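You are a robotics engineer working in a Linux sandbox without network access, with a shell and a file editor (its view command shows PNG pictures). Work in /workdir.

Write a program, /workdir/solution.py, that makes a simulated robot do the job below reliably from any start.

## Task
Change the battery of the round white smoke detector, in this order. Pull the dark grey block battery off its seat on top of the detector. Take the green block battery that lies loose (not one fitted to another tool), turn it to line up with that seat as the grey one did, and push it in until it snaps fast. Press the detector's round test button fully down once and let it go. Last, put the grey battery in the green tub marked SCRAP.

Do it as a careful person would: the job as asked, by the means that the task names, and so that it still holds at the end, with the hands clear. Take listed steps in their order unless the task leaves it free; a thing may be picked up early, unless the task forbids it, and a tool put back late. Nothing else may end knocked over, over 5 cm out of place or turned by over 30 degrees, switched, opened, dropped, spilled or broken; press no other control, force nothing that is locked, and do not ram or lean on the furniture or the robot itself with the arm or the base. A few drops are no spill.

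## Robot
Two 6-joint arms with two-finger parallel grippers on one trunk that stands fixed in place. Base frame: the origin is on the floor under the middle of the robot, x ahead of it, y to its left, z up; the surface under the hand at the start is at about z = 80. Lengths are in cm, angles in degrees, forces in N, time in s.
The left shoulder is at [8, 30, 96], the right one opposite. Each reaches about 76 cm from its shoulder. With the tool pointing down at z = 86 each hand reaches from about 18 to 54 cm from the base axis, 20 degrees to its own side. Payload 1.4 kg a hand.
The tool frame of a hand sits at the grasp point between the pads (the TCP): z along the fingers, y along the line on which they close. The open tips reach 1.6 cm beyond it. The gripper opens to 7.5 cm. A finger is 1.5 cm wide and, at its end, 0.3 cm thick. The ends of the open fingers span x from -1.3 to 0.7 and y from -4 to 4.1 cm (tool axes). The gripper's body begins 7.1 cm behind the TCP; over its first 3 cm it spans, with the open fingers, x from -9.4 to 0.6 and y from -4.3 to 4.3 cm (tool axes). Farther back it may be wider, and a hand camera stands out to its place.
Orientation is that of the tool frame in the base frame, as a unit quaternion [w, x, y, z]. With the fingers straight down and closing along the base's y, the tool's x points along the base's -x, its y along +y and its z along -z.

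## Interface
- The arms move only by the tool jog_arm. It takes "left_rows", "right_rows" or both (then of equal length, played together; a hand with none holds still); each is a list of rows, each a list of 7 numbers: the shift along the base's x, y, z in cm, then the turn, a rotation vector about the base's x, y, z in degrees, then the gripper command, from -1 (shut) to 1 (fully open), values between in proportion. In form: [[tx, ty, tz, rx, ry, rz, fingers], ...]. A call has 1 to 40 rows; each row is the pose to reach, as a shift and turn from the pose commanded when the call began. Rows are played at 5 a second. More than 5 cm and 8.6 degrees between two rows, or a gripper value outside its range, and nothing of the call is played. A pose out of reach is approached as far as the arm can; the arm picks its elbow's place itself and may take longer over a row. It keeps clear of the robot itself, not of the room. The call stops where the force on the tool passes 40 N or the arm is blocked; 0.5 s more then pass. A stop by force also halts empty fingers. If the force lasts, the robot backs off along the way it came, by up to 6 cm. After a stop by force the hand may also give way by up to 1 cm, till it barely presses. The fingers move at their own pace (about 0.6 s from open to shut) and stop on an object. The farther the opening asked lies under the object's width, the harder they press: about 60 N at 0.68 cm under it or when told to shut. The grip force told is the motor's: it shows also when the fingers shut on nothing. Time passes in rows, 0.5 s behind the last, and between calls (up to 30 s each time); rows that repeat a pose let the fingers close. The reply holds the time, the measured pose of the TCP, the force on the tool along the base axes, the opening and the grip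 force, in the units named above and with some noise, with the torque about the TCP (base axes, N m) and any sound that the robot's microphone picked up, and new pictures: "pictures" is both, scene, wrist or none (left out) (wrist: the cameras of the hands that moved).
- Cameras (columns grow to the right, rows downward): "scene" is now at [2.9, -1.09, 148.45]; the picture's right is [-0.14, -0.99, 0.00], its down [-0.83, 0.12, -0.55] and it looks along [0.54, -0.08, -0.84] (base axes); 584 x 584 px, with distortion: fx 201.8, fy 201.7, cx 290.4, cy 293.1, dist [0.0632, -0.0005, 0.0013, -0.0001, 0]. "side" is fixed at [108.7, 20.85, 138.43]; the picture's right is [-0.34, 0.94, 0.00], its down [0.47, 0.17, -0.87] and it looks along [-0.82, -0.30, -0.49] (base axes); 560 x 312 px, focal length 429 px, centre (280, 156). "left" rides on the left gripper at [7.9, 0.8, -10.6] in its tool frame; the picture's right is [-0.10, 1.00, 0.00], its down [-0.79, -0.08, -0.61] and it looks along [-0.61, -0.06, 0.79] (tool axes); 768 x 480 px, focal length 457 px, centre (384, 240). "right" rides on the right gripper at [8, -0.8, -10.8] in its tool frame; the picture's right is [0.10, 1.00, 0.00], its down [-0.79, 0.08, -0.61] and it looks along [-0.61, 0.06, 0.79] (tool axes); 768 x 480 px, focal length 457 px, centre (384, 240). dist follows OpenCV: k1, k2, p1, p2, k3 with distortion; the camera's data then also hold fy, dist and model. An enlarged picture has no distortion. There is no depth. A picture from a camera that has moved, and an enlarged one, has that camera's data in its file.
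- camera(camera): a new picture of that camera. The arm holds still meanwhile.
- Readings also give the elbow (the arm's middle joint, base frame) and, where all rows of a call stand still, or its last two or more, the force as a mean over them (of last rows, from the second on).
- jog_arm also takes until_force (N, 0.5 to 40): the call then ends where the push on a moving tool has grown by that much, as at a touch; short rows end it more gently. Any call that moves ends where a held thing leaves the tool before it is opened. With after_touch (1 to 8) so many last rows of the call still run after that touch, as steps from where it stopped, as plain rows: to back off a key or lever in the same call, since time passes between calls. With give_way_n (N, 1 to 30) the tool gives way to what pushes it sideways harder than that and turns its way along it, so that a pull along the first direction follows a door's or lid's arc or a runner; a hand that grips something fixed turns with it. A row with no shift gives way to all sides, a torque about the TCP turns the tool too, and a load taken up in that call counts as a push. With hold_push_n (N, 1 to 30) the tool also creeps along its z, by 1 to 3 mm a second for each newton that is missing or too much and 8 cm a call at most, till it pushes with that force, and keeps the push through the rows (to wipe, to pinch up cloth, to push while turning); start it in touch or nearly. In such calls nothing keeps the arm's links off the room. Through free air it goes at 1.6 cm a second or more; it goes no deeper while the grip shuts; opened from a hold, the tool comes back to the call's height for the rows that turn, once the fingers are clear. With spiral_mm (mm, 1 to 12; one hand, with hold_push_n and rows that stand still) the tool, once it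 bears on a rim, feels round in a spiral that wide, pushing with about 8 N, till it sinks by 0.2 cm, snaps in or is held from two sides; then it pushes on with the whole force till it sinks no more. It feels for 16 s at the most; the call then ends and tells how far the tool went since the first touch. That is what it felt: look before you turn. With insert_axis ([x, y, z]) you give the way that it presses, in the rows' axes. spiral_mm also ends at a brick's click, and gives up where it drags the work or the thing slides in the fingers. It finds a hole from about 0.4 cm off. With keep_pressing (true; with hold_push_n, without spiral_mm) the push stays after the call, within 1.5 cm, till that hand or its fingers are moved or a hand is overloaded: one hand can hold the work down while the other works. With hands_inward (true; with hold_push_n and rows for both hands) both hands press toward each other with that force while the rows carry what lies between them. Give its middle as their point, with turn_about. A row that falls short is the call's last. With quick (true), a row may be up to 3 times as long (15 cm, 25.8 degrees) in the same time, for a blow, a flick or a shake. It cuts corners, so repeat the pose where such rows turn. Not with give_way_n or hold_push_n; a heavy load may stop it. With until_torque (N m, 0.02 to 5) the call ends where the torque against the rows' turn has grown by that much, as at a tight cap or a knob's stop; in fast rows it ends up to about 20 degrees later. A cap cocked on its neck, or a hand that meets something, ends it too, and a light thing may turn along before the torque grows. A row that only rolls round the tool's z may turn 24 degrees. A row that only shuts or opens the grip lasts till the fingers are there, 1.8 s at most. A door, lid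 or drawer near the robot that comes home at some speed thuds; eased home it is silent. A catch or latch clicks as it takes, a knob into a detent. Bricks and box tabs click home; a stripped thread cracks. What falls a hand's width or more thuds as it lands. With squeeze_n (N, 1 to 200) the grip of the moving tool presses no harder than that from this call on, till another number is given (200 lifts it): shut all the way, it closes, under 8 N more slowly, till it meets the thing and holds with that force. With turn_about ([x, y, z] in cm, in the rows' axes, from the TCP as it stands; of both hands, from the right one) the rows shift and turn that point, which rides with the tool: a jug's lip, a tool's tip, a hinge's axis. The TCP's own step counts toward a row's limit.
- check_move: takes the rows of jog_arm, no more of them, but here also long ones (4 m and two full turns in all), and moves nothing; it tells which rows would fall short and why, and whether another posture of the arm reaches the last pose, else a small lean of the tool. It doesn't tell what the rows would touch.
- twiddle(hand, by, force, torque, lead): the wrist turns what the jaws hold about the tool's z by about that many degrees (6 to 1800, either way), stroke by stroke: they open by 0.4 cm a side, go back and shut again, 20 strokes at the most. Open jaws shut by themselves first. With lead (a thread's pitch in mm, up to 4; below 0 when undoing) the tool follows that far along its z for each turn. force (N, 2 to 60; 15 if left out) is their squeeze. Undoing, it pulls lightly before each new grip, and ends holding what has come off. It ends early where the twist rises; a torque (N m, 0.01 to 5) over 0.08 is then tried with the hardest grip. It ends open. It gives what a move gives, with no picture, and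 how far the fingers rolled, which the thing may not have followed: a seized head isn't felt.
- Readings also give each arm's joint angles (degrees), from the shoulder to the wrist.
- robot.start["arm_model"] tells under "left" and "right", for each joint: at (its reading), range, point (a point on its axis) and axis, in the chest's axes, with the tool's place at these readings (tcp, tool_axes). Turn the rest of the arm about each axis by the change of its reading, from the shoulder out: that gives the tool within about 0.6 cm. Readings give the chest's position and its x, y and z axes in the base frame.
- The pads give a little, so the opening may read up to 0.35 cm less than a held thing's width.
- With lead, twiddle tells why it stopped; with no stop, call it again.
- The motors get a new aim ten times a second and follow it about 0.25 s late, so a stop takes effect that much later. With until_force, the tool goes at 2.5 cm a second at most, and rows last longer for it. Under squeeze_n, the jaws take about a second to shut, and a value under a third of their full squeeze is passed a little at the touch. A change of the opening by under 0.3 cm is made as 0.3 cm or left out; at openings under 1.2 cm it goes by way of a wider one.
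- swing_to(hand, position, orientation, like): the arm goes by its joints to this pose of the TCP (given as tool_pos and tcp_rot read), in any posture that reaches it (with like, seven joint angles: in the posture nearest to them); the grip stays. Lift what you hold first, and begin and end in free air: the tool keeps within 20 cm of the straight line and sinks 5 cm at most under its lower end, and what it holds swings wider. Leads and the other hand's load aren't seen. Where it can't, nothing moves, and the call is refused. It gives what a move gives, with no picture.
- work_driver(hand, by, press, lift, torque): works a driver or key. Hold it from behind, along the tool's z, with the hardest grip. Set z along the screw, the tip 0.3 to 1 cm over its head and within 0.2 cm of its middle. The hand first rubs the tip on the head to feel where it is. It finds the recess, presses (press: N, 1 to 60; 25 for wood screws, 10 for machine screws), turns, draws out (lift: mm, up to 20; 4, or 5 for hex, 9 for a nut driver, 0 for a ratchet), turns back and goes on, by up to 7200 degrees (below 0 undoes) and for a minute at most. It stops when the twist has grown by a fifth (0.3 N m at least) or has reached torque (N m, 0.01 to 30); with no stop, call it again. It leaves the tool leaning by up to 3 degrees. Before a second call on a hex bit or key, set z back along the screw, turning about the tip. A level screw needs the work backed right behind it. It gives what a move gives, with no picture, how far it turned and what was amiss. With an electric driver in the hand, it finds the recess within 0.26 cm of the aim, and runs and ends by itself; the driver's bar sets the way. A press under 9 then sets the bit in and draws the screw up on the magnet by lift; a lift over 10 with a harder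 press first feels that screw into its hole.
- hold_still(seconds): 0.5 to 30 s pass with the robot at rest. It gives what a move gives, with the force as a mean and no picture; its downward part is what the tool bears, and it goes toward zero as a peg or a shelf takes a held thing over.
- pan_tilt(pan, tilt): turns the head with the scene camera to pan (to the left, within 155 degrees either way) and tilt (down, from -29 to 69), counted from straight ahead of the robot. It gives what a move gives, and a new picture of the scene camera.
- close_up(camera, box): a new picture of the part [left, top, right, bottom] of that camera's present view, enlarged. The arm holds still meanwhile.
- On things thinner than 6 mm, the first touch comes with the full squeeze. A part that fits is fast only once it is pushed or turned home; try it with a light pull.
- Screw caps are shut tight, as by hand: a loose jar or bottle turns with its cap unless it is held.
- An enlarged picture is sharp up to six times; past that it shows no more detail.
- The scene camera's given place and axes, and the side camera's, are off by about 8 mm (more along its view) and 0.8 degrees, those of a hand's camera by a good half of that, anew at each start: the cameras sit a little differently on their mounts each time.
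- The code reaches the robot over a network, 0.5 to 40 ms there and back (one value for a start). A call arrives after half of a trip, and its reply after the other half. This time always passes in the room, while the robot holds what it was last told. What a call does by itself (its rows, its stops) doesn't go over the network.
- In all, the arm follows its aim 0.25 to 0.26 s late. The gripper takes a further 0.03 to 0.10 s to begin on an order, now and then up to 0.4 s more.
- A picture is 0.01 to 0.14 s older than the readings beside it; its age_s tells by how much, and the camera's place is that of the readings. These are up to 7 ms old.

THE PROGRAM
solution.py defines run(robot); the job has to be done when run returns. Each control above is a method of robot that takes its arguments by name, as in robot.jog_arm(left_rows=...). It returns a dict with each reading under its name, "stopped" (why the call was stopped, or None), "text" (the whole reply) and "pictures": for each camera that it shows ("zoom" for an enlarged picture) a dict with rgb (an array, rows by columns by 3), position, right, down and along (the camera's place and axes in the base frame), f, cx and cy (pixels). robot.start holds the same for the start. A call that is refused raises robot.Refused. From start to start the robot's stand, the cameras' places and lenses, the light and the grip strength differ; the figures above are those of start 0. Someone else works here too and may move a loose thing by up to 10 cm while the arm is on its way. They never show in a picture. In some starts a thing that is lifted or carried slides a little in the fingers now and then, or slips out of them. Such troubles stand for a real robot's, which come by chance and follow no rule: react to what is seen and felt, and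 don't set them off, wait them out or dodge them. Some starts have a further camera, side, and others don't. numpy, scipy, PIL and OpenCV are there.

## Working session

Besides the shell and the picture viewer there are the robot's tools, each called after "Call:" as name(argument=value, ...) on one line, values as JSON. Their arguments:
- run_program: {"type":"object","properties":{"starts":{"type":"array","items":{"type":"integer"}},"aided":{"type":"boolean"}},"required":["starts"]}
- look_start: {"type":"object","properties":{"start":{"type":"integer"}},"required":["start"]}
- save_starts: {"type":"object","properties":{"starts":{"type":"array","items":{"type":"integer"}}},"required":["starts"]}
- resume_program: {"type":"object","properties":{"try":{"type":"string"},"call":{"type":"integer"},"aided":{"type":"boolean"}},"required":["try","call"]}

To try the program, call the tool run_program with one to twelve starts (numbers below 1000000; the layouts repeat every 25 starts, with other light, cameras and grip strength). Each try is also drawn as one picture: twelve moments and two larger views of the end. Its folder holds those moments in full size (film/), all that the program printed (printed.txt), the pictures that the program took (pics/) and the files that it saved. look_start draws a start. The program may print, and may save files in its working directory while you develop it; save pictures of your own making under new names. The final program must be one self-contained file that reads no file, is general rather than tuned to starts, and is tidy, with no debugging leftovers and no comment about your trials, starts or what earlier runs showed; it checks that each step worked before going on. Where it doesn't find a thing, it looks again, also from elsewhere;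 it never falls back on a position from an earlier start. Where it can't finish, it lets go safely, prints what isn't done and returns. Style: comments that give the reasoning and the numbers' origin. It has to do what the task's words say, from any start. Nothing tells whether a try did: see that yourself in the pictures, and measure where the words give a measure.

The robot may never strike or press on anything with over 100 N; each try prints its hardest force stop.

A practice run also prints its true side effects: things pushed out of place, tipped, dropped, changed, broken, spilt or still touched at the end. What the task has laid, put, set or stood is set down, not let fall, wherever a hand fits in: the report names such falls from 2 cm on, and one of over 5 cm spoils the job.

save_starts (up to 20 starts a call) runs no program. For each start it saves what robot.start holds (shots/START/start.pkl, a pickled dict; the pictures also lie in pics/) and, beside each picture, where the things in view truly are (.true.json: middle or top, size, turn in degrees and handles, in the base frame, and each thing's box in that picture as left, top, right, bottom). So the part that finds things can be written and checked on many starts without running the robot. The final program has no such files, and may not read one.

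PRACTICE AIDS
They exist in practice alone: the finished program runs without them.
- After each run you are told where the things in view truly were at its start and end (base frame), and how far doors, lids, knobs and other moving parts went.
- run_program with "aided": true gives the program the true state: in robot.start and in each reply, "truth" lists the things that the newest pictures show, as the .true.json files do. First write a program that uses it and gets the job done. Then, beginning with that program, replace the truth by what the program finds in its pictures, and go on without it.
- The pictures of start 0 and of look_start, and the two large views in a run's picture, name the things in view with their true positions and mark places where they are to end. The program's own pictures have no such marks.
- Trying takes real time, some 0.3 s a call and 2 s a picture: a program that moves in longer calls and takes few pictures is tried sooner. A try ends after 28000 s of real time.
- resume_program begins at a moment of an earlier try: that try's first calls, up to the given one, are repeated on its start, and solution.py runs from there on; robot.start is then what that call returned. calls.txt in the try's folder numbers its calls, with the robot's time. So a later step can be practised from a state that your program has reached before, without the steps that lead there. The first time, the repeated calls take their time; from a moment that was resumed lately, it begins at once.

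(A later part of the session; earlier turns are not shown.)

Call:
run_program(starts=[112,115,116,117,118,119,120,121,122,123,124,125], aided=true)

```text
start 112: the program ran to its end; ended at 166 s after 128 calls; force stops 0; side effects: none; picture: runs/069_start112/film.png
truly, at the start (base frame, cm): smoke detector middle [50.0, 10.0, 81.5], turned 0.0 degrees; smoke detector test button middle [50.0, 7.8, 83.4], slid to -0.0 (shut 0.0, open 0.4); grey block battery middle [50.0, 12.0, 83.9], turned 0.0 degrees; green offcut tub middle [52.0, -18.0, 83.5], turned -90.0 degrees; pipe offcut middle [49.2, -21.0, 81.1], turned -81.0 degrees; green block battery middle [50.0, 23.0, 80.8], turned 0.0 degrees; pipe offcut middle [52.2, -20.9, 81.1], turned -63.0 degrees; pipe offcut middle [49.2, -14.0, 81.1], turned -90.0 degrees; pipe offcut middle [52.2, -13.9, 81.1], turned -72.0 degrees; pipe offcut middle [55.2, -13.9, 81.1], turned -54.0 degrees; oak moulding middle [67.0, -39.0, 84.0], turned -90.0 degrees; fixing batten middle [68.0, 37.0, 82.2], turned -90.0 degrees; skirting sample middle [67.5, -16.0, 85.9], turned -90.0 degrees; stud offcut middle [68.0, 12.0, 83.1], turned -90.0 degrees; claw hammer middle [80.8, 31.3, 81.6], turned -90.0 degrees; fluted dowel middle [81.0, -20.0, 85.2], slid to 0.0 (shut 0.0, open 2.5)
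truly, at the end (base frame, cm): smoke detector middle [50.1, 10.0, 81.5], turned 0.0 degrees; smoke detector test button middle [50.1, 7.8, 83.4], slid to -0.0 (shut 0.0, open 0.4); grey block battery middle [55.1, -18.2, 81.2], turned 0.0 degrees; green offcut tub middle [52.0, -18.0, 83.5], turned -90.0 degrees; pipe offcut middle [49.2, -21.0, 81.1], turned -81.0 degrees; pipe offcut middle [52.2, -20.9, 81.1], turned -63.0 degrees; pipe offcut middle [49.2, -14.0, 81.1], turned -90.0 degrees; pipe offcut middle [52.2, -13.9, 81.1], turned -72.0 degrees; green block battery middle [50.1, 12.0, 83.9], turned 0.0 degrees; pipe offcut middle [55.1, -13.6, 81.1], turned -51.0 degrees; oak moulding middle [67.0, -39.0, 84.0], turned -90.0 degrees; fixing batten middle [68.0, 37.0, 82.2], turned -90.0 degrees; sunk screw head middle [68.0, 27.0, 84.4], turned to -0.0 degrees (shut 0.0, open 360.0)
truly, parts that move: smoke detector test button slides from 0 (shut) to 4 (open) mm: -0 at the start, -0 to 4 on the way, -0 at the end; fluted dowel slides from 0 (shut) to 25 (open) mm: 0 at the start, 0 to 0 on the way, 0 at the end; glue gun trigger slides from 0 (shut) to 12 (open) mm: -0 at the start, -0 to -0 on the way, -0 at the end; middle screw head turns from 0 (shut) to 360 (open) degrees: -0 at the start, -0 to -0 on the way, -0 at the end; left screw head turns from 0 (shut) to 360 (open) degrees: -0 at the start, -0 to -0 on the way, -0 at the end; sunk screw head turns from 0 (shut) to 360 (open) degrees: -0 at the start, -0 to -0 on the way, -0 at the end; middle screw slides from 0 (shut) to 22 (open) mm: -0 at the start, -0 to -0 on the way, -0 at the end; left screw slides from 0 (shut) to 22 (open) mm: -0 at the start, -0 to -0 on the way, -0 at the end
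done: pull off the grey battery
done: snap in the green battery
done: press the test button
done: put the grey battery in the tub

start 115: the program ran to its end; ended at 168 s after 123 calls; force stops 0; side effects: none; picture: runs/069_start115/film.png
truly, at the start (base frame, cm): smoke detector middle [50.0, 5.0, 81.5], turned 0.0 degrees; smoke detector test button middle [50.0, 2.8, 83.4], slid to -0.0 (shut 0.0, open 0.4); grey block battery middle [50.0, 7.0, 83.9], turned 0.0 degrees; green offcut tub middle [52.0, -23.0, 83.5], turned -90.0 degrees; pipe offcut middle [49.2, -26.0, 81.1], turned -81.0 degrees; pipe offcut middle [52.2, -25.9, 81.1], turned -63.0 degrees; pipe offcut middle [49.2, -19.0, 81.1], turned -90.0 degrees; green block battery middle [50.0, 18.0, 80.8], turned 0.0 degrees; pipe offcut middle [52.2, -18.9, 81.1], turned -72.0 degrees; pipe offcut middle [55.2, -18.9, 81.1], turned -54.0 degrees; fixing batten middle [68.0, 32.0, 82.2], turned -90.0 degrees; skirting sample middle [67.5, -21.0, 85.9], turned -90.0 degrees; oak moulding middle [67.0, -44.0, 84.0], turned -90.0 degrees; stud offcut middle [68.0, 7.0, 83.1], turned -90.0 degrees; claw hammer middle [80.8, 26.3, 81.6], turned -90.0 degrees; fluted dowel middle [81.0, -25.0, 85.2], slid to 0.0 (shut 0.0, open 2.5)
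truly, at the end (base frame, cm): smoke detector middle [50.1, 5.2, 81.5], turned -1.0 degrees; smoke detector test button middle [50.1, 3.0, 83.4], slid to -0.0 (shut 0.0, open 0.4); grey block battery middle [55.2, -23.4, 81.2], turned 1.0 degrees; green offcut tub middle [52.0, -23.0, 83.5], turned -90.0 degrees; pipe offcut middle [49.2, -26.0, 81.1], turned -81.0 degrees; pipe offcut middle [52.2, -25.9, 81.2], turned -63.0 degrees; pipe offcut middle [49.2, -19.0, 81.1], turned -90.0 degrees; pipe offcut middle [52.2, -18.9, 81.1], turned -72.0 degrees; pipe offcut middle [55.1, -18.4, 81.1], turned -52.0 degrees; oak moulding middle [67.0, -44.0, 84.0], turned -90.0 degrees; fixing batten middle [68.0, 32.0, 82.2], turned -90.0 degrees; green block battery middle [50.2, 7.2, 83.9], turned -1.0 degrees; sunk screw head middle [68.0, 22.0, 84.4], turned to -0.0 degrees (shut 0.0, open 360.0); skirting sample middle [67.5, -21.0, 85.9], turned -90.0 degrees
truly, parts that move: smoke detector test button slides from 0 (shut) to 4 (open) mm: -0 at the start, -0 to 4 on the way, -0 at the end; fluted dowel slides from 0 (shut) to 25 (open) mm: 0 at the start, 0 to 0 on the way, 0 at the end; left screw head turns from 0 (shut) to 360 (open) degrees: -0 at the start, -0 to -0 on the way, -0 at the end; left screw slides from 0 (shut) to 22 (open) mm: -0 at the start, -0 to -0 on the way, -0 at the end; middle screw head turns from 0 (shut) to 360 (open) degrees: -0 at the start, -0 to -0 on the way, -0 at the end; sunk screw head turns from 0 (shut) to 360 (open) degrees: -0 at the start, -0 to -0 on the way, -0 at the end; middle screw slides from 0 (shut) to 22 (open) mm: -0 at the start, -0 to -0 on the way, -0 at the end; proud nail slides from 0 (shut) to 16 (open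) mm: 0 at the start, 0 to 0 on the way, 0 at the end
done: pull off the grey battery
done: snap in the green battery
done: press the test button
done: put the grey battery in the tub

start 116: the program ran to its end; ended at 168 s after 125 calls; force stops 0; side effects: none; picture: runs/069_start116/film.png
truly, at the start (base frame, cm): smoke detector middle [50.0, 10.0, 81.5], turned 0.0 degrees; smoke detector test button middle [50.0, 7.8, 83.4], slid to -0.0 (shut 0.0, open 0.4); grey block battery middle [50.0, 12.0, 83.9], turned 0.0 degrees; green offcut tub middle [52.0, -18.0, 83.5], turned -90.0 degrees; green block battery middle [50.0, 23.0, 80.8], turned 0.0 degrees; pipe offcut middle [49.2, -21.0, 81.1], turned -81.0 degrees; pipe offcut middle [52.2, -20.9, 81.1], turned -63.0 degrees; pipe offcut middle [49.2, -14.0, 81.1], turned -90.0 degrees; pipe offcut middle [52.2, -13.9, 81.1], turned -72.0 degrees; pipe offcut middle [55.2, -13.9, 81.1], turned -54.0 degrees; fixing batten middle [68.0, 37.0, 82.2], turned -90.0 degrees; oak moulding middle [67.0, -39.0, 84.0], turned -90.0 degrees; skirting sample middle [67.5, -16.0, 85.9], turned -90.0 degrees; stud offcut middle [68.0, 12.0, 83.1], turned -90.0 degrees; claw hammer middle [80.8, 31.3, 81.6], turned -90.0 degrees; fluted dowel middle [81.0, -20.0, 85.2], slid to 0.0 (shut 0.0, open 2.5)
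truly, at the end (base frame, cm): smoke detector middle [50.0, 10.0, 81.5], turned -1.0 degrees; smoke detector test button middle [50.0, 7.8, 83.4], slid to -0.0 (shut 0.0, open 0.4); grey block battery middle [55.1, -18.7, 81.2], turned 0.0 degrees; green offcut tub middle [52.0, -18.0, 83.5], turned -90.0 degrees; pipe offcut middle [49.2, -21.0, 81.1], turned -81.0 degrees; pipe offcut middle [52.2, -20.9, 81.1], turned -63.0 degrees; pipe offcut middle [49.2, -14.0, 81.1], turned -90.0 degrees; green block battery middle [50.0, 12.0, 83.9], turned -1.0 degrees; pipe offcut middle [52.2, -13.9, 81.1], turned -72.0 degrees; oak moulding middle [67.0, -39.0, 84.0], turned -90.0 degrees; pipe offcut middle [55.2, -13.9, 81.1], turned -54.0 degrees; fixing batten middle [68.0, 37.0, 82.2], turned -90.0 degrees; sunk screw head middle [68.0, 27.0, 84.4], turned to -0.0 degrees (shut 0.0, open 360.0); glue gun trigger middle [74.1, -55.4, 88.5], slid to -0.0 (shut 0.0, open 1.2); glue gun switch middle [75.0, -57.0, 94.9], turned to -8.0 degrees (shut -8.0, open 8.0)
truly, parts that move: smoke detector test button slides from 0 (shut) to 4 (open) mm: -0 at the start, -0 to 4 on the way, -0 at the end; fluted dowel slides from 0 (shut) to 25 (open) mm: 0 at the start, 0 to 0 on the way, 0 at the end; glue gun switch turns from -8 (shut) to 8 (open) degrees: -8 at the start, -8 to -8 on the way, -8 at the end; middle screw head turns from 0 (shut) to 360 (open) degrees: -0 at the start, -0 to -0 on the way, -0 at the end; left screw head turns from 0 (shut) to 360 (open) degrees: -0 at the start, -0 to -0 on the way, -0 at the end; sunk screw head turns from 0 (shut) to 360 (open) degrees: -0 at the start, -0 to -0 on the way, -0 at the end; middle screw slides from 0 (shut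) to 22 (open) mm: -0 at the start, -0 to -0 on the way, -0 at the end; proud nail slides from 0 (shut) to 16 (open) mm: 0 at the start, 0 to 0 on the way, 0 at the end
done: pull off the grey battery
done: snap in the green battery
done: press the test button
done: put the grey battery in the tub

start 117: the program ran to its end; ended at 252 s after 191 calls; force stops 0; side effects: none; picture: runs/069_start117/film.png
truly, at the start (base frame, cm): smoke detector middle [50.0, 0.0, 81.5], turned 0.0 degrees; smoke detector test button middle [50.0, -2.2, 83.4], slid to -0.0 (shut 0.0, open 0.4); grey block battery middle [50.0, 2.0, 83.9], turned 0.0 degrees; green offcut tub middle [52.0, -28.0, 83.5], turned -90.0 degrees; pipe offcut middle [49.2, -31.0, 81.1], turned -81.0 degrees; pipe offcut middle [49.2, -24.0, 81.1], turned -90.0 degrees; pipe offcut middle [52.2, -30.9, 81.1], turned -63.0 degrees; pipe offcut middle [52.2, -23.9, 81.1], turned -72.0 degrees; pipe offcut middle [55.2, -23.9, 81.1], turned -54.0 degrees; green block battery middle [50.0, 13.0, 80.8], turned 0.0 degrees; fixing batten middle [68.0, 27.0, 82.2], turned -90.0 degrees; skirting sample middle [67.5, -26.0, 85.9], turned -90.0 degrees; oak moulding middle [67.0, -49.0, 84.0], turned -90.0 degrees; stud offcut middle [68.0, 2.0, 83.1], turned -90.0 degrees; dowel joint block middle [81.0, -30.0, 82.0], turned -90.0 degrees; claw hammer middle [80.8, 21.3, 81.6], turned -90.0 degrees
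truly, at the end (base frame, cm): smoke detector middle [50.0, 0.0, 81.5], turned 1.0 degrees; smoke detector test button middle [50.0, -2.2, 83.4], slid to -0.0 (shut 0.0, open 0.4); grey block battery middle [55.2, -28.3, 81.2], turned 0.0 degrees; green offcut tub middle [52.0, -28.0, 83.5], turned -90.0 degrees; pipe offcut middle [49.2, -31.0, 81.2], turned -81.0 degrees; pipe offcut middle [52.2, -30.9, 81.2], turned -63.0 degrees; pipe offcut middle [49.2, -24.0, 81.1], turned -90.0 degrees; pipe offcut middle [52.2, -23.9, 81.2], turned -72.0 degrees; pipe offcut middle [55.1, -23.6, 81.1], turned -53.0 degrees; oak moulding middle [67.0, -49.0, 84.0], turned -90.0 degrees; fixing batten middle [68.0, 27.0, 82.2], turned -90.0 degrees; skirting sample middle [67.5, -26.0, 85.9], turned -90.0 degrees; sunk screw head middle [68.0, 17.0, 84.4], turned to -0.0 degrees (shut 0.0, open 360.0); green block battery middle [49.9, 2.0, 83.9], turned 0.0 degrees
truly, parts that move: smoke detector test button slides from 0 (shut) to 4 (open) mm: -0 at the start, -0 to 4 on the way, -0 at the end; left screw head turns from 0 (shut) to 360 (open) degrees: -0 at the start, -0 to -0 on the way, -0 at the end; middle screw head turns from 0 (shut) to 360 (open) degrees: -0 at the start, -0 to -0 on the way, -0 at the end; sunk screw head turns from 0 (shut) to 360 (open) degrees: -0 at the start, -0 to -0 on the way, -0 at the end; middle screw slides from 0 (shut) to 22 (open) mm: -0 at the start, -0 to -0 on the way, -0 at the end; proud nail slides from 0 (shut) to 16 (open) mm: 0 at the start, 0 to 0 on the way, 0 at the end; left screw slides from 0 (shut) to 22 (open) mm: -0 at the start, -0 to -0 on the way, -0 at the end
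setback: the grey battery slipped out of the left hand
setback: the grey battery lies where the fingers cannot get at it
setback: the grey battery lies where the fingers cannot get at it
setback: the grey battery lies otherwise than expected
done: pull off the grey battery
done: snap in the green battery
done: press the test button
setback: the grey battery slipped out of the right hand
done: put the grey battery in the tub

start 118: the program ran to its end; ended at 153 s after 115 calls; force stops 0; side effects: none; picture: runs/069_start118/film.png
truly, at the start (base frame, cm): smoke detector middle [45.0, 5.0, 81.5], turned 0.0 degrees; smoke detector test button middle [45.0, 2.8, 83.4], slid to -0.0 (shut 0.0, open 0.4); grey block battery middle [45.0, 7.0, 83.9], turned 0.0 degrees; green offcut tub middle [47.0, -23.0, 83.5], turned -90.0 degrees; green block battery middle [45.0, 18.0, 80.8], turned 0.0 degrees; pipe offcut middle [44.2, -26.0, 81.1], turned -81.0 degrees; pipe offcut middle [47.2, -25.9, 81.1], turned -63.0 degrees; pipe offcut middle [44.2, -19.0, 81.1], turned -90.0 degrees; pipe offcut middle [47.2, -18.9, 81.1], turned -72.0 degrees; pipe offcut middle [50.2, -18.9, 81.1], turned -54.0 degrees; fixing batten middle [63.0, 32.0, 82.2], turned -90.0 degrees; stud offcut middle [63.0, 7.0, 83.1], turned -90.0 degrees; skirting sample middle [62.5, -21.0, 85.9], turned -90.0 degrees; oak moulding middle [62.0, -44.0, 84.0], turned -90.0 degrees; claw hammer middle [75.8, 26.3, 81.6], turned -90.0 degrees; drill driver chuck middle [78.7, 41.0, 100.7], turned to -0.0 degrees (shut 0.0, open 360.0)
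truly, at the end (base frame, cm): smoke detector middle [45.0, 5.0, 81.5], turned 0.0 degrees; smoke detector test button middle [45.0, 2.8, 83.4], slid to -0.0 (shut 0.0, open 0.4); grey block battery middle [50.1, -23.2, 81.2], turned 0.0 degrees; green offcut tub middle [47.0, -23.0, 83.5], turned -90.0 degrees; pipe offcut middle [44.2, -26.0, 81.2], turned -81.0 degrees; pipe offcut middle [47.2, -25.9, 81.2], turned -63.0 degrees; pipe offcut middle [44.2, -19.0, 81.2], turned -90.0 degrees; pipe offcut middle [47.2, -18.9, 81.2], turned -72.0 degrees; pipe offcut middle [51.0, -17.7, 81.2], turned -51.0 degrees; oak moulding middle [62.0, -44.0, 84.0], turned -90.0 degrees; fixing batten middle [63.0, 32.0, 82.2], turned -90.0 degrees; green block battery middle [45.0, 7.0, 83.9], turned 0.0 degrees; sunk screw head middle [63.0, 22.0, 84.4], turned to -0.0 degrees (shut 0.0, open 360.0); skirting sample middle [62.5, -21.0, 85.9], turned -90.0 degrees
truly, parts that move: smoke detector test button slides from 0 (shut) to 4 (open) mm: -0 at the start, -0 to 4 on the way, -0 at the end; drill driver chuck turns from 0 (shut) to 360 (open) degrees: -0 at the start, -0 to -0 on the way, -0 at the end; glue gun trigger slides from 0 (shut) to 12 (open) mm: -0 at the start, -0 to -0 on the way, -0 at the end; glue gun switch turns from -8 (shut) to 8 (open) degrees: -8 at the start, -8 to -8 on the way, -8 at the end; left screw head turns from 0 (shut) to 360 (open) degrees: -0 at the start, -0 to -0 on the way, -0 at the end; middle screw head turns from 0 (shut) to 360 (open) degrees: -0 at the start, -0 to -0 on the way, -0 at the end; sunk screw head turns from 0 (shut) to 360 (open) degrees: -0 at the start, -0 to -0 on the way, -0 at the end; middle screw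 slides from 0 (shut) to 22 (open) mm: -0 at the start, -0 to -0 on the way, -0 at the end
done: pull off the grey battery
done: snap in the green battery
done: press the test button
done: put the grey battery in the tub

start 119: the program ran to its end; ended at 171 s after 126 calls; force stops 0; side effects: none; picture: runs/069_start119/film.png
truly, at the start (base frame, cm): smoke detector middle [50.0, 5.0, 81.5], turned 0.0 degrees; smoke detector test button middle [50.0, 2.8, 83.4], slid to -0.0 (shut 0.0, open 0.4); grey block battery middle [50.0, 7.0, 83.9], turned 0.0 degrees; green offcut tub middle [52.0, -23.0, 83.5], turned -90.0 degrees; pipe offcut middle [49.2, -26.0, 81.1], turned -81.0 degrees; pipe offcut middle [52.2, -25.9, 81.1], turned -63.0 degrees; pipe offcut middle [49.2, -19.0, 81.1], turned -90.0 degrees; green block battery middle [50.0, 18.0, 80.8], turned 0.0 degrees; pipe offcut middle [52.2, -18.9, 81.1], turned -72.0 degrees; pipe offcut middle [55.2, -18.9, 81.1], turned -54.0 degrees; fixing batten middle [68.0, 32.0, 82.2], turned -90.0 degrees; skirting sample middle [67.5, -21.0, 85.9], turned -90.0 degrees; oak moulding middle [67.0, -44.0, 84.0], turned -90.0 degrees; stud offcut middle [68.0, 7.0, 83.1], turned -90.0 degrees; claw hammer middle [80.8, 26.3, 81.6], turned -90.0 degrees; fluted dowel middle [81.0, -25.0, 85.2], slid to 0.0 (shut 0.0, open 2.5)
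truly, at the end (base frame, cm): smoke detector middle [50.0, 5.1, 81.5], turned 0.0 degrees; smoke detector test button middle [50.0, 2.9, 83.4], slid to -0.0 (shut 0.0, open 0.4); grey block battery middle [55.6, -23.2, 81.2], turned 0.0 degrees; green offcut tub middle [52.0, -23.0, 83.5], turned -90.0 degrees; pipe offcut middle [49.2, -26.0, 81.2], turned -81.0 degrees; pipe offcut middle [52.2, -25.9, 81.2], turned -63.0 degrees; pipe offcut middle [49.2, -19.0, 81.2], turned -90.0 degrees; pipe offcut middle [52.2, -18.9, 81.2], turned -72.0 degrees; pipe offcut middle [56.1, -17.6, 81.2], turned -52.0 degrees; oak moulding middle [67.0, -44.0, 84.0], turned -90.0 degrees; green block battery middle [50.0, 7.1, 83.9], turned 0.0 degrees; fixing batten middle [68.0, 32.0, 82.2], turned -90.0 degrees; sunk screw head middle [68.0, 22.0, 84.4], turned to -0.0 degrees (shut 0.0, open 360.0); skirting sample middle [67.5, -21.0, 85.9], turned -90.0 degrees
truly, parts that move: smoke detector test button slides from 0 (shut) to 4 (open) mm: -0 at the start, -0 to 4 on the way, -0 at the end; fluted dowel slides from 0 (shut) to 25 (open) mm: 0 at the start, 0 to 0 on the way, 0 at the end; left screw head turns from 0 (shut) to 360 (open) degrees: -0 at the start, -0 to -0 on the way, -0 at the end; middle screw head turns from 0 (shut) to 360 (open) degrees: -0 at the start, -0 to -0 on the way, -0 at the end; sunk screw head turns from 0 (shut) to 360 (open) degrees: -0 at the start, -0 to -0 on the way, -0 at the end; left screw slides from 0 (shut) to 22 (open) mm: -0 at the start, -0 to -0 on the way, -0 at the end; middle screw slides from 0 (shut) to 22 (open) mm: -0 at the start, -0 to -0 on the way, -0 at the end; proud nail slides from 0 (shut) to 16 (open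) mm: 0 at the start, 0 to 0 on the way, 0 at the end
done: pull off the grey battery
done: snap in the green battery
done: press the test button
done: put the grey battery in the tub

start 120: the program ran to its end; ended at 175 s after 126 calls; force stops 0; side effects: none; picture: runs/069_start120/film.png
truly, at the start (base frame, cm): smoke detector middle [50.0, 10.0, 81.5], turned 0.0 degrees; smoke detector test button middle [50.0, 7.8, 83.4], slid to -0.0 (shut 0.0, open 0.4); grey block battery middle [50.0, 12.0, 83.9], turned 0.0 degrees; green offcut tub middle [52.0, -18.0, 83.5], turned -90.0 degrees; green block battery middle [50.0, 23.0, 80.8], turned 0.0 degrees; pipe offcut middle [49.2, -21.0, 81.1], turned -81.0 degrees; pipe offcut middle [52.2, -20.9, 81.1], turned -63.0 degrees; pipe offcut middle [49.2, -14.0, 81.1], turned -90.0 degrees; pipe offcut middle [52.2, -13.9, 81.1], turned -72.0 degrees; pipe offcut middle [55.2, -13.9, 81.1], turned -54.0 degrees; fixing batten middle [68.0, 37.0, 82.2], turned -90.0 degrees; oak moulding middle [67.0, -39.0, 84.0], turned -90.0 degrees; skirting sample middle [67.5, -16.0, 85.9], turned -90.0 degrees; stud offcut middle [68.0, 12.0, 83.1], turned -90.0 degrees; claw hammer middle [80.8, 31.3, 81.6], turned -90.0 degrees; dowel joint block middle [81.0, -20.0, 82.0], turned -90.0 degrees
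truly, at the end (base frame, cm): smoke detector middle [50.1, 10.2, 81.5], turned -1.0 degrees; smoke detector test button middle [50.1, 8.0, 83.4], slid to -0.0 (shut 0.0, open 0.4); grey block battery middle [55.6, -18.1, 81.2], turned -1.0 degrees; green offcut tub middle [52.0, -18.0, 83.5], turned -90.0 degrees; pipe offcut middle [49.2, -21.0, 81.1], turned -81.0 degrees; pipe offcut middle [52.2, -20.9, 81.1], turned -63.0 degrees; pipe offcut middle [49.2, -14.0, 81.1], turned -90.0 degrees; pipe offcut middle [52.2, -13.9, 81.1], turned -72.0 degrees; green block battery middle [50.1, 12.2, 83.9], turned 0.0 degrees; oak moulding middle [67.0, -39.0, 84.0], turned -90.0 degrees; pipe offcut middle [55.2, -13.9, 81.1], turned -54.0 degrees; fixing batten middle [68.0, 37.0, 82.2], turned -90.0 degrees; sunk screw head middle [68.0, 27.0, 84.4], turned to -0.0 degrees (shut 0.0, open 360.0); glue gun trigger middle [74.1, -55.4, 88.5], slid to -0.0 (shut 0.0, open 1.2); glue gun switch middle [75.0, -57.0, 94.9], turned to -8.0 degrees (shut -8.0, open 8.0); skirting sample middle [67.5, -16.0, 85.9], turned -90.0 degrees
truly, parts that move: smoke detector test button slides from 0 (shut) to 4 (open) mm: -0 at the start, -0 to 4 on the way, -0 at the end; glue gun switch turns from -8 (shut) to 8 (open) degrees: -8 at the start, -8 to -8 on the way, -8 at the end; middle screw head turns from 0 (shut) to 360 (open) degrees: -0 at the start, -0 to -0 on the way, -0 at the end; left screw head turns from 0 (shut) to 360 (open) degrees: -0 at the start, -0 to -0 on the way, -0 at the end; sunk screw head turns from 0 (shut) to 360 (open) degrees: -0 at the start, -0 to -0 on the way, -0 at the end; middle screw slides from 0 (shut) to 22 (open) mm: -0 at the start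, -0 to -0 on the way, -0 at the end; left screw slides from 0 (shut) to 22 (open) mm: -0 at the start, -0 to -0 on the way, -0 at the end; proud nail slides from 0 (shut) to 16 (open) mm: 0 at the start, 0 to 0 on the way, 0 at the end
done: pull off the grey battery
done: snap in the green battery
done: press the test button
done: put the grey battery in the tub

start 121: the program ran to its end; ended at 199 s after 145 calls; force stops 0; side effects: none; picture: runs/069_start121/film.png
truly, at the start (base frame, cm): smoke detector middle [50.0, 0.0, 81.5], turned 0.0 degrees; smoke detector test button middle [50.0, -2.2, 83.4], slid to -0.0 (shut 0.0, open 0.4); grey block battery middle [50.0, 2.0, 83.9], turned 0.0 degrees; green offcut tub middle [52.0, -28.0, 83.5], turned -90.0 degrees; pipe offcut middle [49.2, -31.0, 81.1], turned -81.0 degrees; pipe offcut middle [49.2, -24.0, 81.1], turned -90.0 degrees; pipe offcut middle [52.2, -30.9, 81.1], turned -63.0 degrees; pipe offcut middle [52.2, -23.9, 81.1], turned -72.0 degrees; pipe offcut middle [55.2, -23.9, 81.1], turned -54.0 degrees; green block battery middle [50.0, 13.0, 80.8], turned 0.0 degrees; fixing batten middle [68.0, 27.0, 82.2], turned -90.0 degrees; skirting sample middle [67.5, -26.0, 85.9], turned -90.0 degrees; oak moulding middle [67.0, -49.0, 84.0], turned -90.0 degrees; stud offcut middle [68.0, 2.0, 83.1], turned -90.0 degrees; fluted dowel middle [81.0, -30.0, 85.2], slid to 0.0 (shut 0.0, open 2.5); claw hammer middle [80.8, 21.3, 81.6], turned -90.0 degrees
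truly, at the end (base frame, cm): smoke detector middle [49.9, 0.0, 81.5], turned 1.0 degrees; smoke detector test button middle [49.9, -2.2, 83.4], slid to -0.0 (shut 0.0, open 0.4); grey block battery middle [55.4, -28.4, 81.2], turned -1.0 degrees; green offcut tub middle [52.0, -28.0, 83.5], turned -90.0 degrees; pipe offcut middle [49.2, -31.0, 81.2], turned -81.0 degrees; pipe offcut middle [52.2, -30.9, 81.2], turned -63.0 degrees; pipe offcut middle [49.2, -24.0, 81.2], turned -90.0 degrees; pipe offcut middle [52.2, -23.9, 81.2], turned -72.0 degrees; pipe offcut middle [55.7, -23.1, 81.2], turned -52.0 degrees; oak moulding middle [67.0, -49.0, 84.0], turned -90.0 degrees; fixing batten middle [68.0, 27.0, 82.2], turned -90.0 degrees; skirting sample middle [67.5, -26.0, 85.9], turned -90.0 degrees; green block battery middle [49.9, 2.0, 83.9], turned 0.0 degrees; sunk screw head middle [68.0, 17.0, 84.4], turned to -0.0 degrees (shut 0.0, open 360.0)
truly, parts that move: smoke detector test button slides from 0 (shut) to 4 (open) mm: -0 at the start, -0 to 4 on the way, -0 at the end; fluted dowel slides from 0 (shut) to 25 (open) mm: 0 at the start, 0 to 0 on the way, 0 at the end; left screw head turns from 0 (shut) to 360 (open) degrees: -0 at the start, -0 to -0 on the way, -0 at the end; middle screw head turns from 0 (shut) to 360 (open) degrees: -0 at the start, -0 to -0 on the way, -0 at the end; sunk screw head turns from 0 (shut) to 360 (open) degrees: -0 at the start, -0 to -0 on the way, -0 at the end; middle screw slides from 0 (shut) to 22 (open) mm: -0 at the start, -0 to -0 on the way, -0 at the end; proud nail slides from 0 (shut) to 16 (open) mm: 0 at the start, 0 to 0 on the way, 0 at the end; left screw slides from 0 (shut) to 22 (open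) mm: -0 at the start, -0 to -0 on the way, -0 at the end
done: pull off the grey battery
done: snap in the green battery
done: press the test button
setback: the grey battery is not where it was
done: put the grey battery in the tub

start 122: the program ran to its end; ended at 162 s after 123 calls; force stops 0; side effects: none; picture: runs/069_start122/film.png
truly, at the start (base frame, cm): smoke detector middle [45.0, 5.0, 81.5], turned 0.0 degrees; smoke detector test button middle [45.0, 2.8, 83.4], slid to -0.0 (shut 0.0, open 0.4); grey block battery middle [45.0, 7.0, 83.9], turned 0.0 degrees; green offcut tub middle [47.0, -23.0, 83.5], turned -90.0 degrees; green block battery middle [45.0, 18.0, 80.8], turned 0.0 degrees; pipe offcut middle [44.2, -26.0, 81.1], turned -81.0 degrees; pipe offcut middle [47.2, -25.9, 81.1], turned -63.0 degrees; pipe offcut middle [44.2, -19.0, 81.1], turned -90.0 degrees; pipe offcut middle [47.2, -18.9, 81.1], turned -72.0 degrees; pipe offcut middle [50.2, -18.9, 81.1], turned -54.0 degrees; fixing batten middle [63.0, 32.0, 82.2], turned -90.0 degrees; sunk screw head middle [63.0, 22.0, 84.4], turned to -0.0 degrees (shut 0.0, open 360.0); proud nail middle [63.0, 7.0, 87.3], slid to 0.0 (shut 0.0, open 1.6); stud offcut middle [63.0, 7.0, 83.1], turned -90.0 degrees; skirting sample middle [62.5, -21.0, 85.9], turned -90.0 degrees; oak moulding middle [62.0, -44.0, 84.0], turned -90.0 degrees
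truly, at the end (base frame, cm): smoke detector middle [45.1, 5.1, 81.5], turned 0.0 degrees; smoke detector test button middle [45.1, 2.9, 83.4], slid to -0.0 (shut 0.0, open 0.4); grey block battery middle [50.4, -23.3, 81.2], turned 0.0 degrees; green offcut tub middle [47.0, -23.0, 83.5], turned -90.0 degrees; pipe offcut middle [44.2, -26.0, 81.2], turned -81.0 degrees; pipe offcut middle [47.2, -25.9, 81.2], turned -63.0 degrees; pipe offcut middle [44.2, -19.0, 81.2], turned -90.0 degrees; pipe offcut middle [47.2, -18.9, 81.2], turned -72.0 degrees; pipe offcut middle [49.8, -18.6, 81.1], turned -52.0 degrees; oak moulding middle [62.0, -44.0, 84.0], turned -90.0 degrees; fixing batten middle [63.0, 32.0, 82.2], turned -90.0 degrees; sunk screw head middle [63.0, 22.0, 84.4], turned to -0.0 degrees (shut 0.0, open 360.0); skirting sample middle [62.5, -21.0, 85.9], turned -90.0 degrees; green block battery middle [45.1, 7.1, 83.9], turned -1.0 degrees; glue gun switch middle [70.0, -62.0, 94.9], turned to -8.0 degrees (shut -8.0, open 8.0); drill driver chuck middle [78.7, 41.0, 100.7], turned to -0.0 degrees (shut 0.0, open 360.0)
truly, parts that move: smoke detector test button slides from 0 (shut) to 4 (open) mm: -0 at the start, -0 to 4 on the way, -0 at the end; sunk screw head turns from 0 (shut) to 360 (open) degrees: -0 at the start, -0 to -0 on the way, -0 at the end; proud nail slides from 0 (shut) to 16 (open) mm: 0 at the start, 0 to 0 on the way, 0 at the end; glue gun switch turns from -8 (shut) to 8 (open) degrees: -8 at the start, -8 to -8 on the way, -8 at the end; left screw head turns from 0 (shut) to 360 (open) degrees: -0 at the start, -0 to -0 on the way, -0 at the end; middle screw head turns from 0 (shut) to 360 (open) degrees: -0 at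 the start, -0 to -0 on the way, -0 at the end; middle screw slides from 0 (shut) to 22 (open) mm: -0 at the start, -0 to -0 on the way, -0 at the end; left screw slides from 0 (shut) to 22 (open) mm: -0 at the start, -0 to -0 on the way, -0 at the end
done: pull off the grey battery
done: snap in the green battery
done: press the test button
done: put the grey battery in the tub

start 123: the program ran to its end; ended at 170 s after 128 calls; force stops 0; side effects: none; picture: runs/069_start123/film.png
truly, at the start (base frame, cm): smoke detector middle [50.0, 5.0, 81.5], turned 0.0 degrees; smoke detector test button middle [50.0, 2.8, 83.4], slid to -0.0 (shut 0.0, open 0.4); grey block battery middle [50.0, 7.0, 83.9], turned 0.0 degrees; green offcut tub middle [52.0, -23.0, 83.5], turned -90.0 degrees; pipe offcut middle [49.2, -26.0, 81.1], turned -81.0 degrees; pipe offcut middle [52.2, -25.9, 81.1], turned -63.0 degrees; pipe offcut middle [49.2, -19.0, 81.1], turned -90.0 degrees; green block battery middle [50.0, 18.0, 80.8], turned 0.0 degrees; pipe offcut middle [52.2, -18.9, 81.1], turned -72.0 degrees; pipe offcut middle [55.2, -18.9, 81.1], turned -54.0 degrees; fixing batten middle [68.0, 32.0, 82.2], turned -90.0 degrees; skirting sample middle [67.5, -21.0, 85.9], turned -90.0 degrees; oak moulding middle [67.0, -44.0, 84.0], turned -90.0 degrees; stud offcut middle [68.0, 7.0, 83.1], turned -90.0 degrees; claw hammer middle [80.8, 26.3, 81.6], turned -90.0 degrees; fluted dowel middle [81.0, -25.0, 85.2], slid to 0.0 (shut 0.0, open 2.5)
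truly, at the end (base frame, cm): smoke detector middle [49.9, 5.0, 81.5], turned 0.0 degrees; smoke detector test button middle [49.9, 2.8, 83.4], slid to -0.0 (shut 0.0, open 0.4); grey block battery middle [55.4, -23.6, 81.2], turned 0.0 degrees; green offcut tub middle [52.0, -23.0, 83.5], turned -90.0 degrees; pipe offcut middle [49.2, -26.0, 81.2], turned -81.0 degrees; pipe offcut middle [52.2, -25.9, 81.2], turned -63.0 degrees; pipe offcut middle [49.2, -19.0, 81.2], turned -90.0 degrees; pipe offcut middle [52.2, -18.9, 81.2], turned -72.0 degrees; pipe offcut middle [55.2, -18.8, 81.1], turned -54.0 degrees; oak moulding middle [67.0, -44.0, 84.0], turned -90.0 degrees; fixing batten middle [68.0, 32.0, 82.2], turned -90.0 degrees; green block battery middle [49.9, 7.0, 83.9], turned -1.0 degrees; skirting sample middle [67.5, -21.0, 85.9], turned -90.0 degrees; sunk screw head middle [68.0, 22.0, 84.4], turned to -0.0 degrees (shut 0.0, open 360.0)
truly, parts that move: smoke detector test button slides from 0 (shut) to 4 (open) mm: -0 at the start, -0 to 4 on the way, -0 at the end; fluted dowel slides from 0 (shut) to 25 (open) mm: 0 at the start, 0 to 0 on the way, 0 at the end; left screw head turns from 0 (shut) to 360 (open) degrees: -0 at the start, -0 to -0 on the way, -0 at the end; middle screw head turns from 0 (shut) to 360 (open) degrees: -0 at the start, -0 to -0 on the way, -0 at the end; sunk screw head turns from 0 (shut) to 360 (open) degrees: -0 at the start, -0 to -0 on the way, -0 at the end; middle screw slides from 0 (shut) to 22 (open) mm: -0 at the start, -0 to -0 on the way, -0 at the end; proud nail slides from 0 (shut) to 16 (open) mm: 0 at the start, 0 to 0 on the way, 0 at the end; left screw slides from 0 (shut) to 22 (open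) mm: -0 at the start, -0 to -0 on the way, -0 at the end
done: pull off the grey battery
done: snap in the green battery
done: press the test button
done: put the grey battery in the tub

start 124: the program ran to its end; ended at 188 s after 135 calls; force stops 0; side effects: none; picture: runs/069_start124/film.png
truly, at the start (base frame, cm): smoke detector middle [50.0, 0.0, 81.5], turned 0.0 degrees; smoke detector test button middle [50.0, -2.2, 83.4], slid to -0.0 (shut 0.0, open 0.4); grey block battery middle [50.0, 2.0, 83.9], turned 0.0 degrees; green offcut tub middle [52.0, -28.0, 83.5], turned -90.0 degrees; pipe offcut middle [49.2, -31.0, 81.1], turned -81.0 degrees; pipe offcut middle [49.2, -24.0, 81.1], turned -90.0 degrees; pipe offcut middle [52.2, -30.9, 81.1], turned -63.0 degrees; pipe offcut middle [52.2, -23.9, 81.1], turned -72.0 degrees; pipe offcut middle [55.2, -23.9, 81.1], turned -54.0 degrees; green block battery middle [50.0, 13.0, 80.8], turned 0.0 degrees; fixing batten middle [68.0, 27.0, 82.2], turned -90.0 degrees; skirting sample middle [67.5, -26.0, 85.9], turned -90.0 degrees; oak moulding middle [67.0, -49.0, 84.0], turned -90.0 degrees; stud offcut middle [68.0, 2.0, 83.1], turned -90.0 degrees; fluted dowel middle [81.0, -30.0, 85.2], slid to 0.0 (shut 0.0, open 2.5); claw hammer middle [80.8, 21.3, 81.6], turned -90.0 degrees
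truly, at the end (base frame, cm): smoke detector middle [50.1, 0.2, 81.5], turned 0.0 degrees; smoke detector test button middle [50.1, -2.0, 83.4], slid to -0.0 (shut 0.0, open 0.4); grey block battery middle [55.1, -28.6, 81.2], turned -1.0 degrees; green offcut tub middle [52.0, -28.0, 83.5], turned -90.0 degrees; pipe offcut middle [49.2, -31.0, 81.1], turned -81.0 degrees; pipe offcut middle [52.2, -30.9, 81.1], turned -63.0 degrees; pipe offcut middle [49.2, -24.0, 81.1], turned -90.0 degrees; pipe offcut middle [52.2, -23.9, 81.1], turned -72.0 degrees; pipe offcut middle [55.2, -23.9, 81.1], turned -54.0 degrees; oak moulding middle [67.0, -49.0, 84.0], turned -90.0 degrees; fixing batten middle [68.0, 27.0, 82.2], turned -90.0 degrees; skirting sample middle [67.5, -26.0, 85.9], turned -90.0 degrees; green block battery middle [50.1, 2.2, 83.9], turned 0.0 degrees; sunk screw head middle [68.0, 17.0, 84.4], turned to -0.0 degrees (shut 0.0, open 360.0)
truly, parts that move: smoke detector test button slides from 0 (shut) to 4 (open) mm: -0 at the start, -0 to 4 on the way, -0 at the end; fluted dowel slides from 0 (shut) to 25 (open) mm: 0 at the start, 0 to 0 on the way, 0 at the end; left screw head turns from 0 (shut) to 360 (open) degrees: -0 at the start, -0 to -0 on the way, -0 at the end; middle screw head turns from 0 (shut) to 360 (open) degrees: -0 at the start, -0 to -0 on the way, -0 at the end; sunk screw head turns from 0 (shut) to 360 (open) degrees: -0 at the start, -0 to -0 on the way, -0 at the end; middle screw slides from 0 (shut) to 22 (open) mm: -0 at the start, -0 to -0 on the way, -0 at the end; proud nail slides from 0 (shut) to 16 (open) mm: 0 at the start, 0 to 0 on the way, 0 at the end; left screw slides from 0 (shut) to 22 (open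) mm: -0 at the start, -0 to -0 on the way, -0 at the end
done: pull off the grey battery
done: snap in the green battery
done: press the test button
done: put the grey battery in the tub

start 125: the program ran to its end; ended at 170 s after 129 calls; force stops 0; side effects: none; picture: runs/069_start125/film.png
truly, at the start (base frame, cm): smoke detector middle [50.0, 10.0, 81.5], turned 0.0 degrees; smoke detector test button middle [50.0, 7.8, 83.4], slid to -0.0 (shut 0.0, open 0.4); grey block battery middle [50.0, 12.0, 83.9], turned 0.0 degrees; green offcut tub middle [52.0, -18.0, 83.5], turned -90.0 degrees; green block battery middle [50.0, 23.0, 80.8], turned 0.0 degrees; pipe offcut middle [49.2, -21.0, 81.1], turned -81.0 degrees; pipe offcut middle [52.2, -20.9, 81.1], turned -63.0 degrees; pipe offcut middle [49.2, -14.0, 81.1], turned -90.0 degrees; pipe offcut middle [52.2, -13.9, 81.1], turned -72.0 degrees; pipe offcut middle [55.2, -13.9, 81.1], turned -54.0 degrees; oak moulding middle [67.0, -39.0, 84.0], turned -90.0 degrees; fixing batten middle [68.0, 37.0, 82.2], turned -90.0 degrees; skirting sample middle [67.5, -16.0, 85.9], turned -90.0 degrees; proud nail middle [68.0, 12.0, 87.3], slid to 0.0 (shut 0.0, open 1.6); stud offcut middle [68.0, 12.0, 83.1], turned -90.0 degrees; claw hammer middle [80.8, 31.3, 81.6], turned -90.0 degrees
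truly, at the end (base frame, cm): smoke detector middle [49.9, 10.0, 81.5], turned 0.0 degrees; smoke detector test button middle [49.9, 7.8, 83.4], slid to -0.0 (shut 0.0, open 0.4); grey block battery middle [54.8, -18.4, 81.2], turned 0.0 degrees; green offcut tub middle [52.0, -18.0, 83.5], turned -90.0 degrees; pipe offcut middle [49.2, -21.0, 81.1], turned -81.0 degrees; pipe offcut middle [52.2, -20.9, 81.1], turned -63.0 degrees; pipe offcut middle [49.2, -14.0, 81.1], turned -90.0 degrees; pipe offcut middle [52.2, -13.9, 81.1], turned -72.0 degrees; green block battery middle [49.9, 12.0, 83.9], turned 0.0 degrees; pipe offcut middle [55.2, -13.8, 81.1], turned -52.0 degrees; oak moulding middle [67.0, -39.0, 84.0], turned -90.0 degrees; fixing batten middle [68.0, 37.0, 82.2], turned -90.0 degrees; sunk screw head middle [68.0, 27.0, 84.4], turned to -0.0 degrees (shut 0.0, open 360.0)
truly, parts that move: smoke detector test button slides from 0 (shut) to 4 (open) mm: -0 at the start, -0 to 4 on the way, -0 at the end; proud nail slides from 0 (shut) to 16 (open) mm: 0 at the start, 0 to 0 on the way, 0 at the end; fluted dowel slides from 0 (shut) to 25 (open) mm: 0 at the start, 0 to 0 on the way, 0 at the end; glue gun switch turns from -8 (shut) to 8 (open) degrees: -8 at the start, -8 to -8 on the way, -8 at the end; middle screw head turns from 0 (shut) to 360 (open) degrees: -0 at the start, -0 to -0 on the way, -0 at the end; left screw head turns from 0 (shut) to 360 (open) degrees: -0 at the start, -0 to -0 on the way, -0 at the end; sunk screw head turns from 0 (shut) to 360 (open) degrees: -0 at the start, -0 to -0 on the way, -0 at the end; middle screw slides from 0 (shut) to 22 (open) mm: -0 at the start, -0 to -0 on the way, -0 at the end
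done: pull off the grey battery
done: snap in the green battery
done: press the test button
done: put the grey battery in the tub
```

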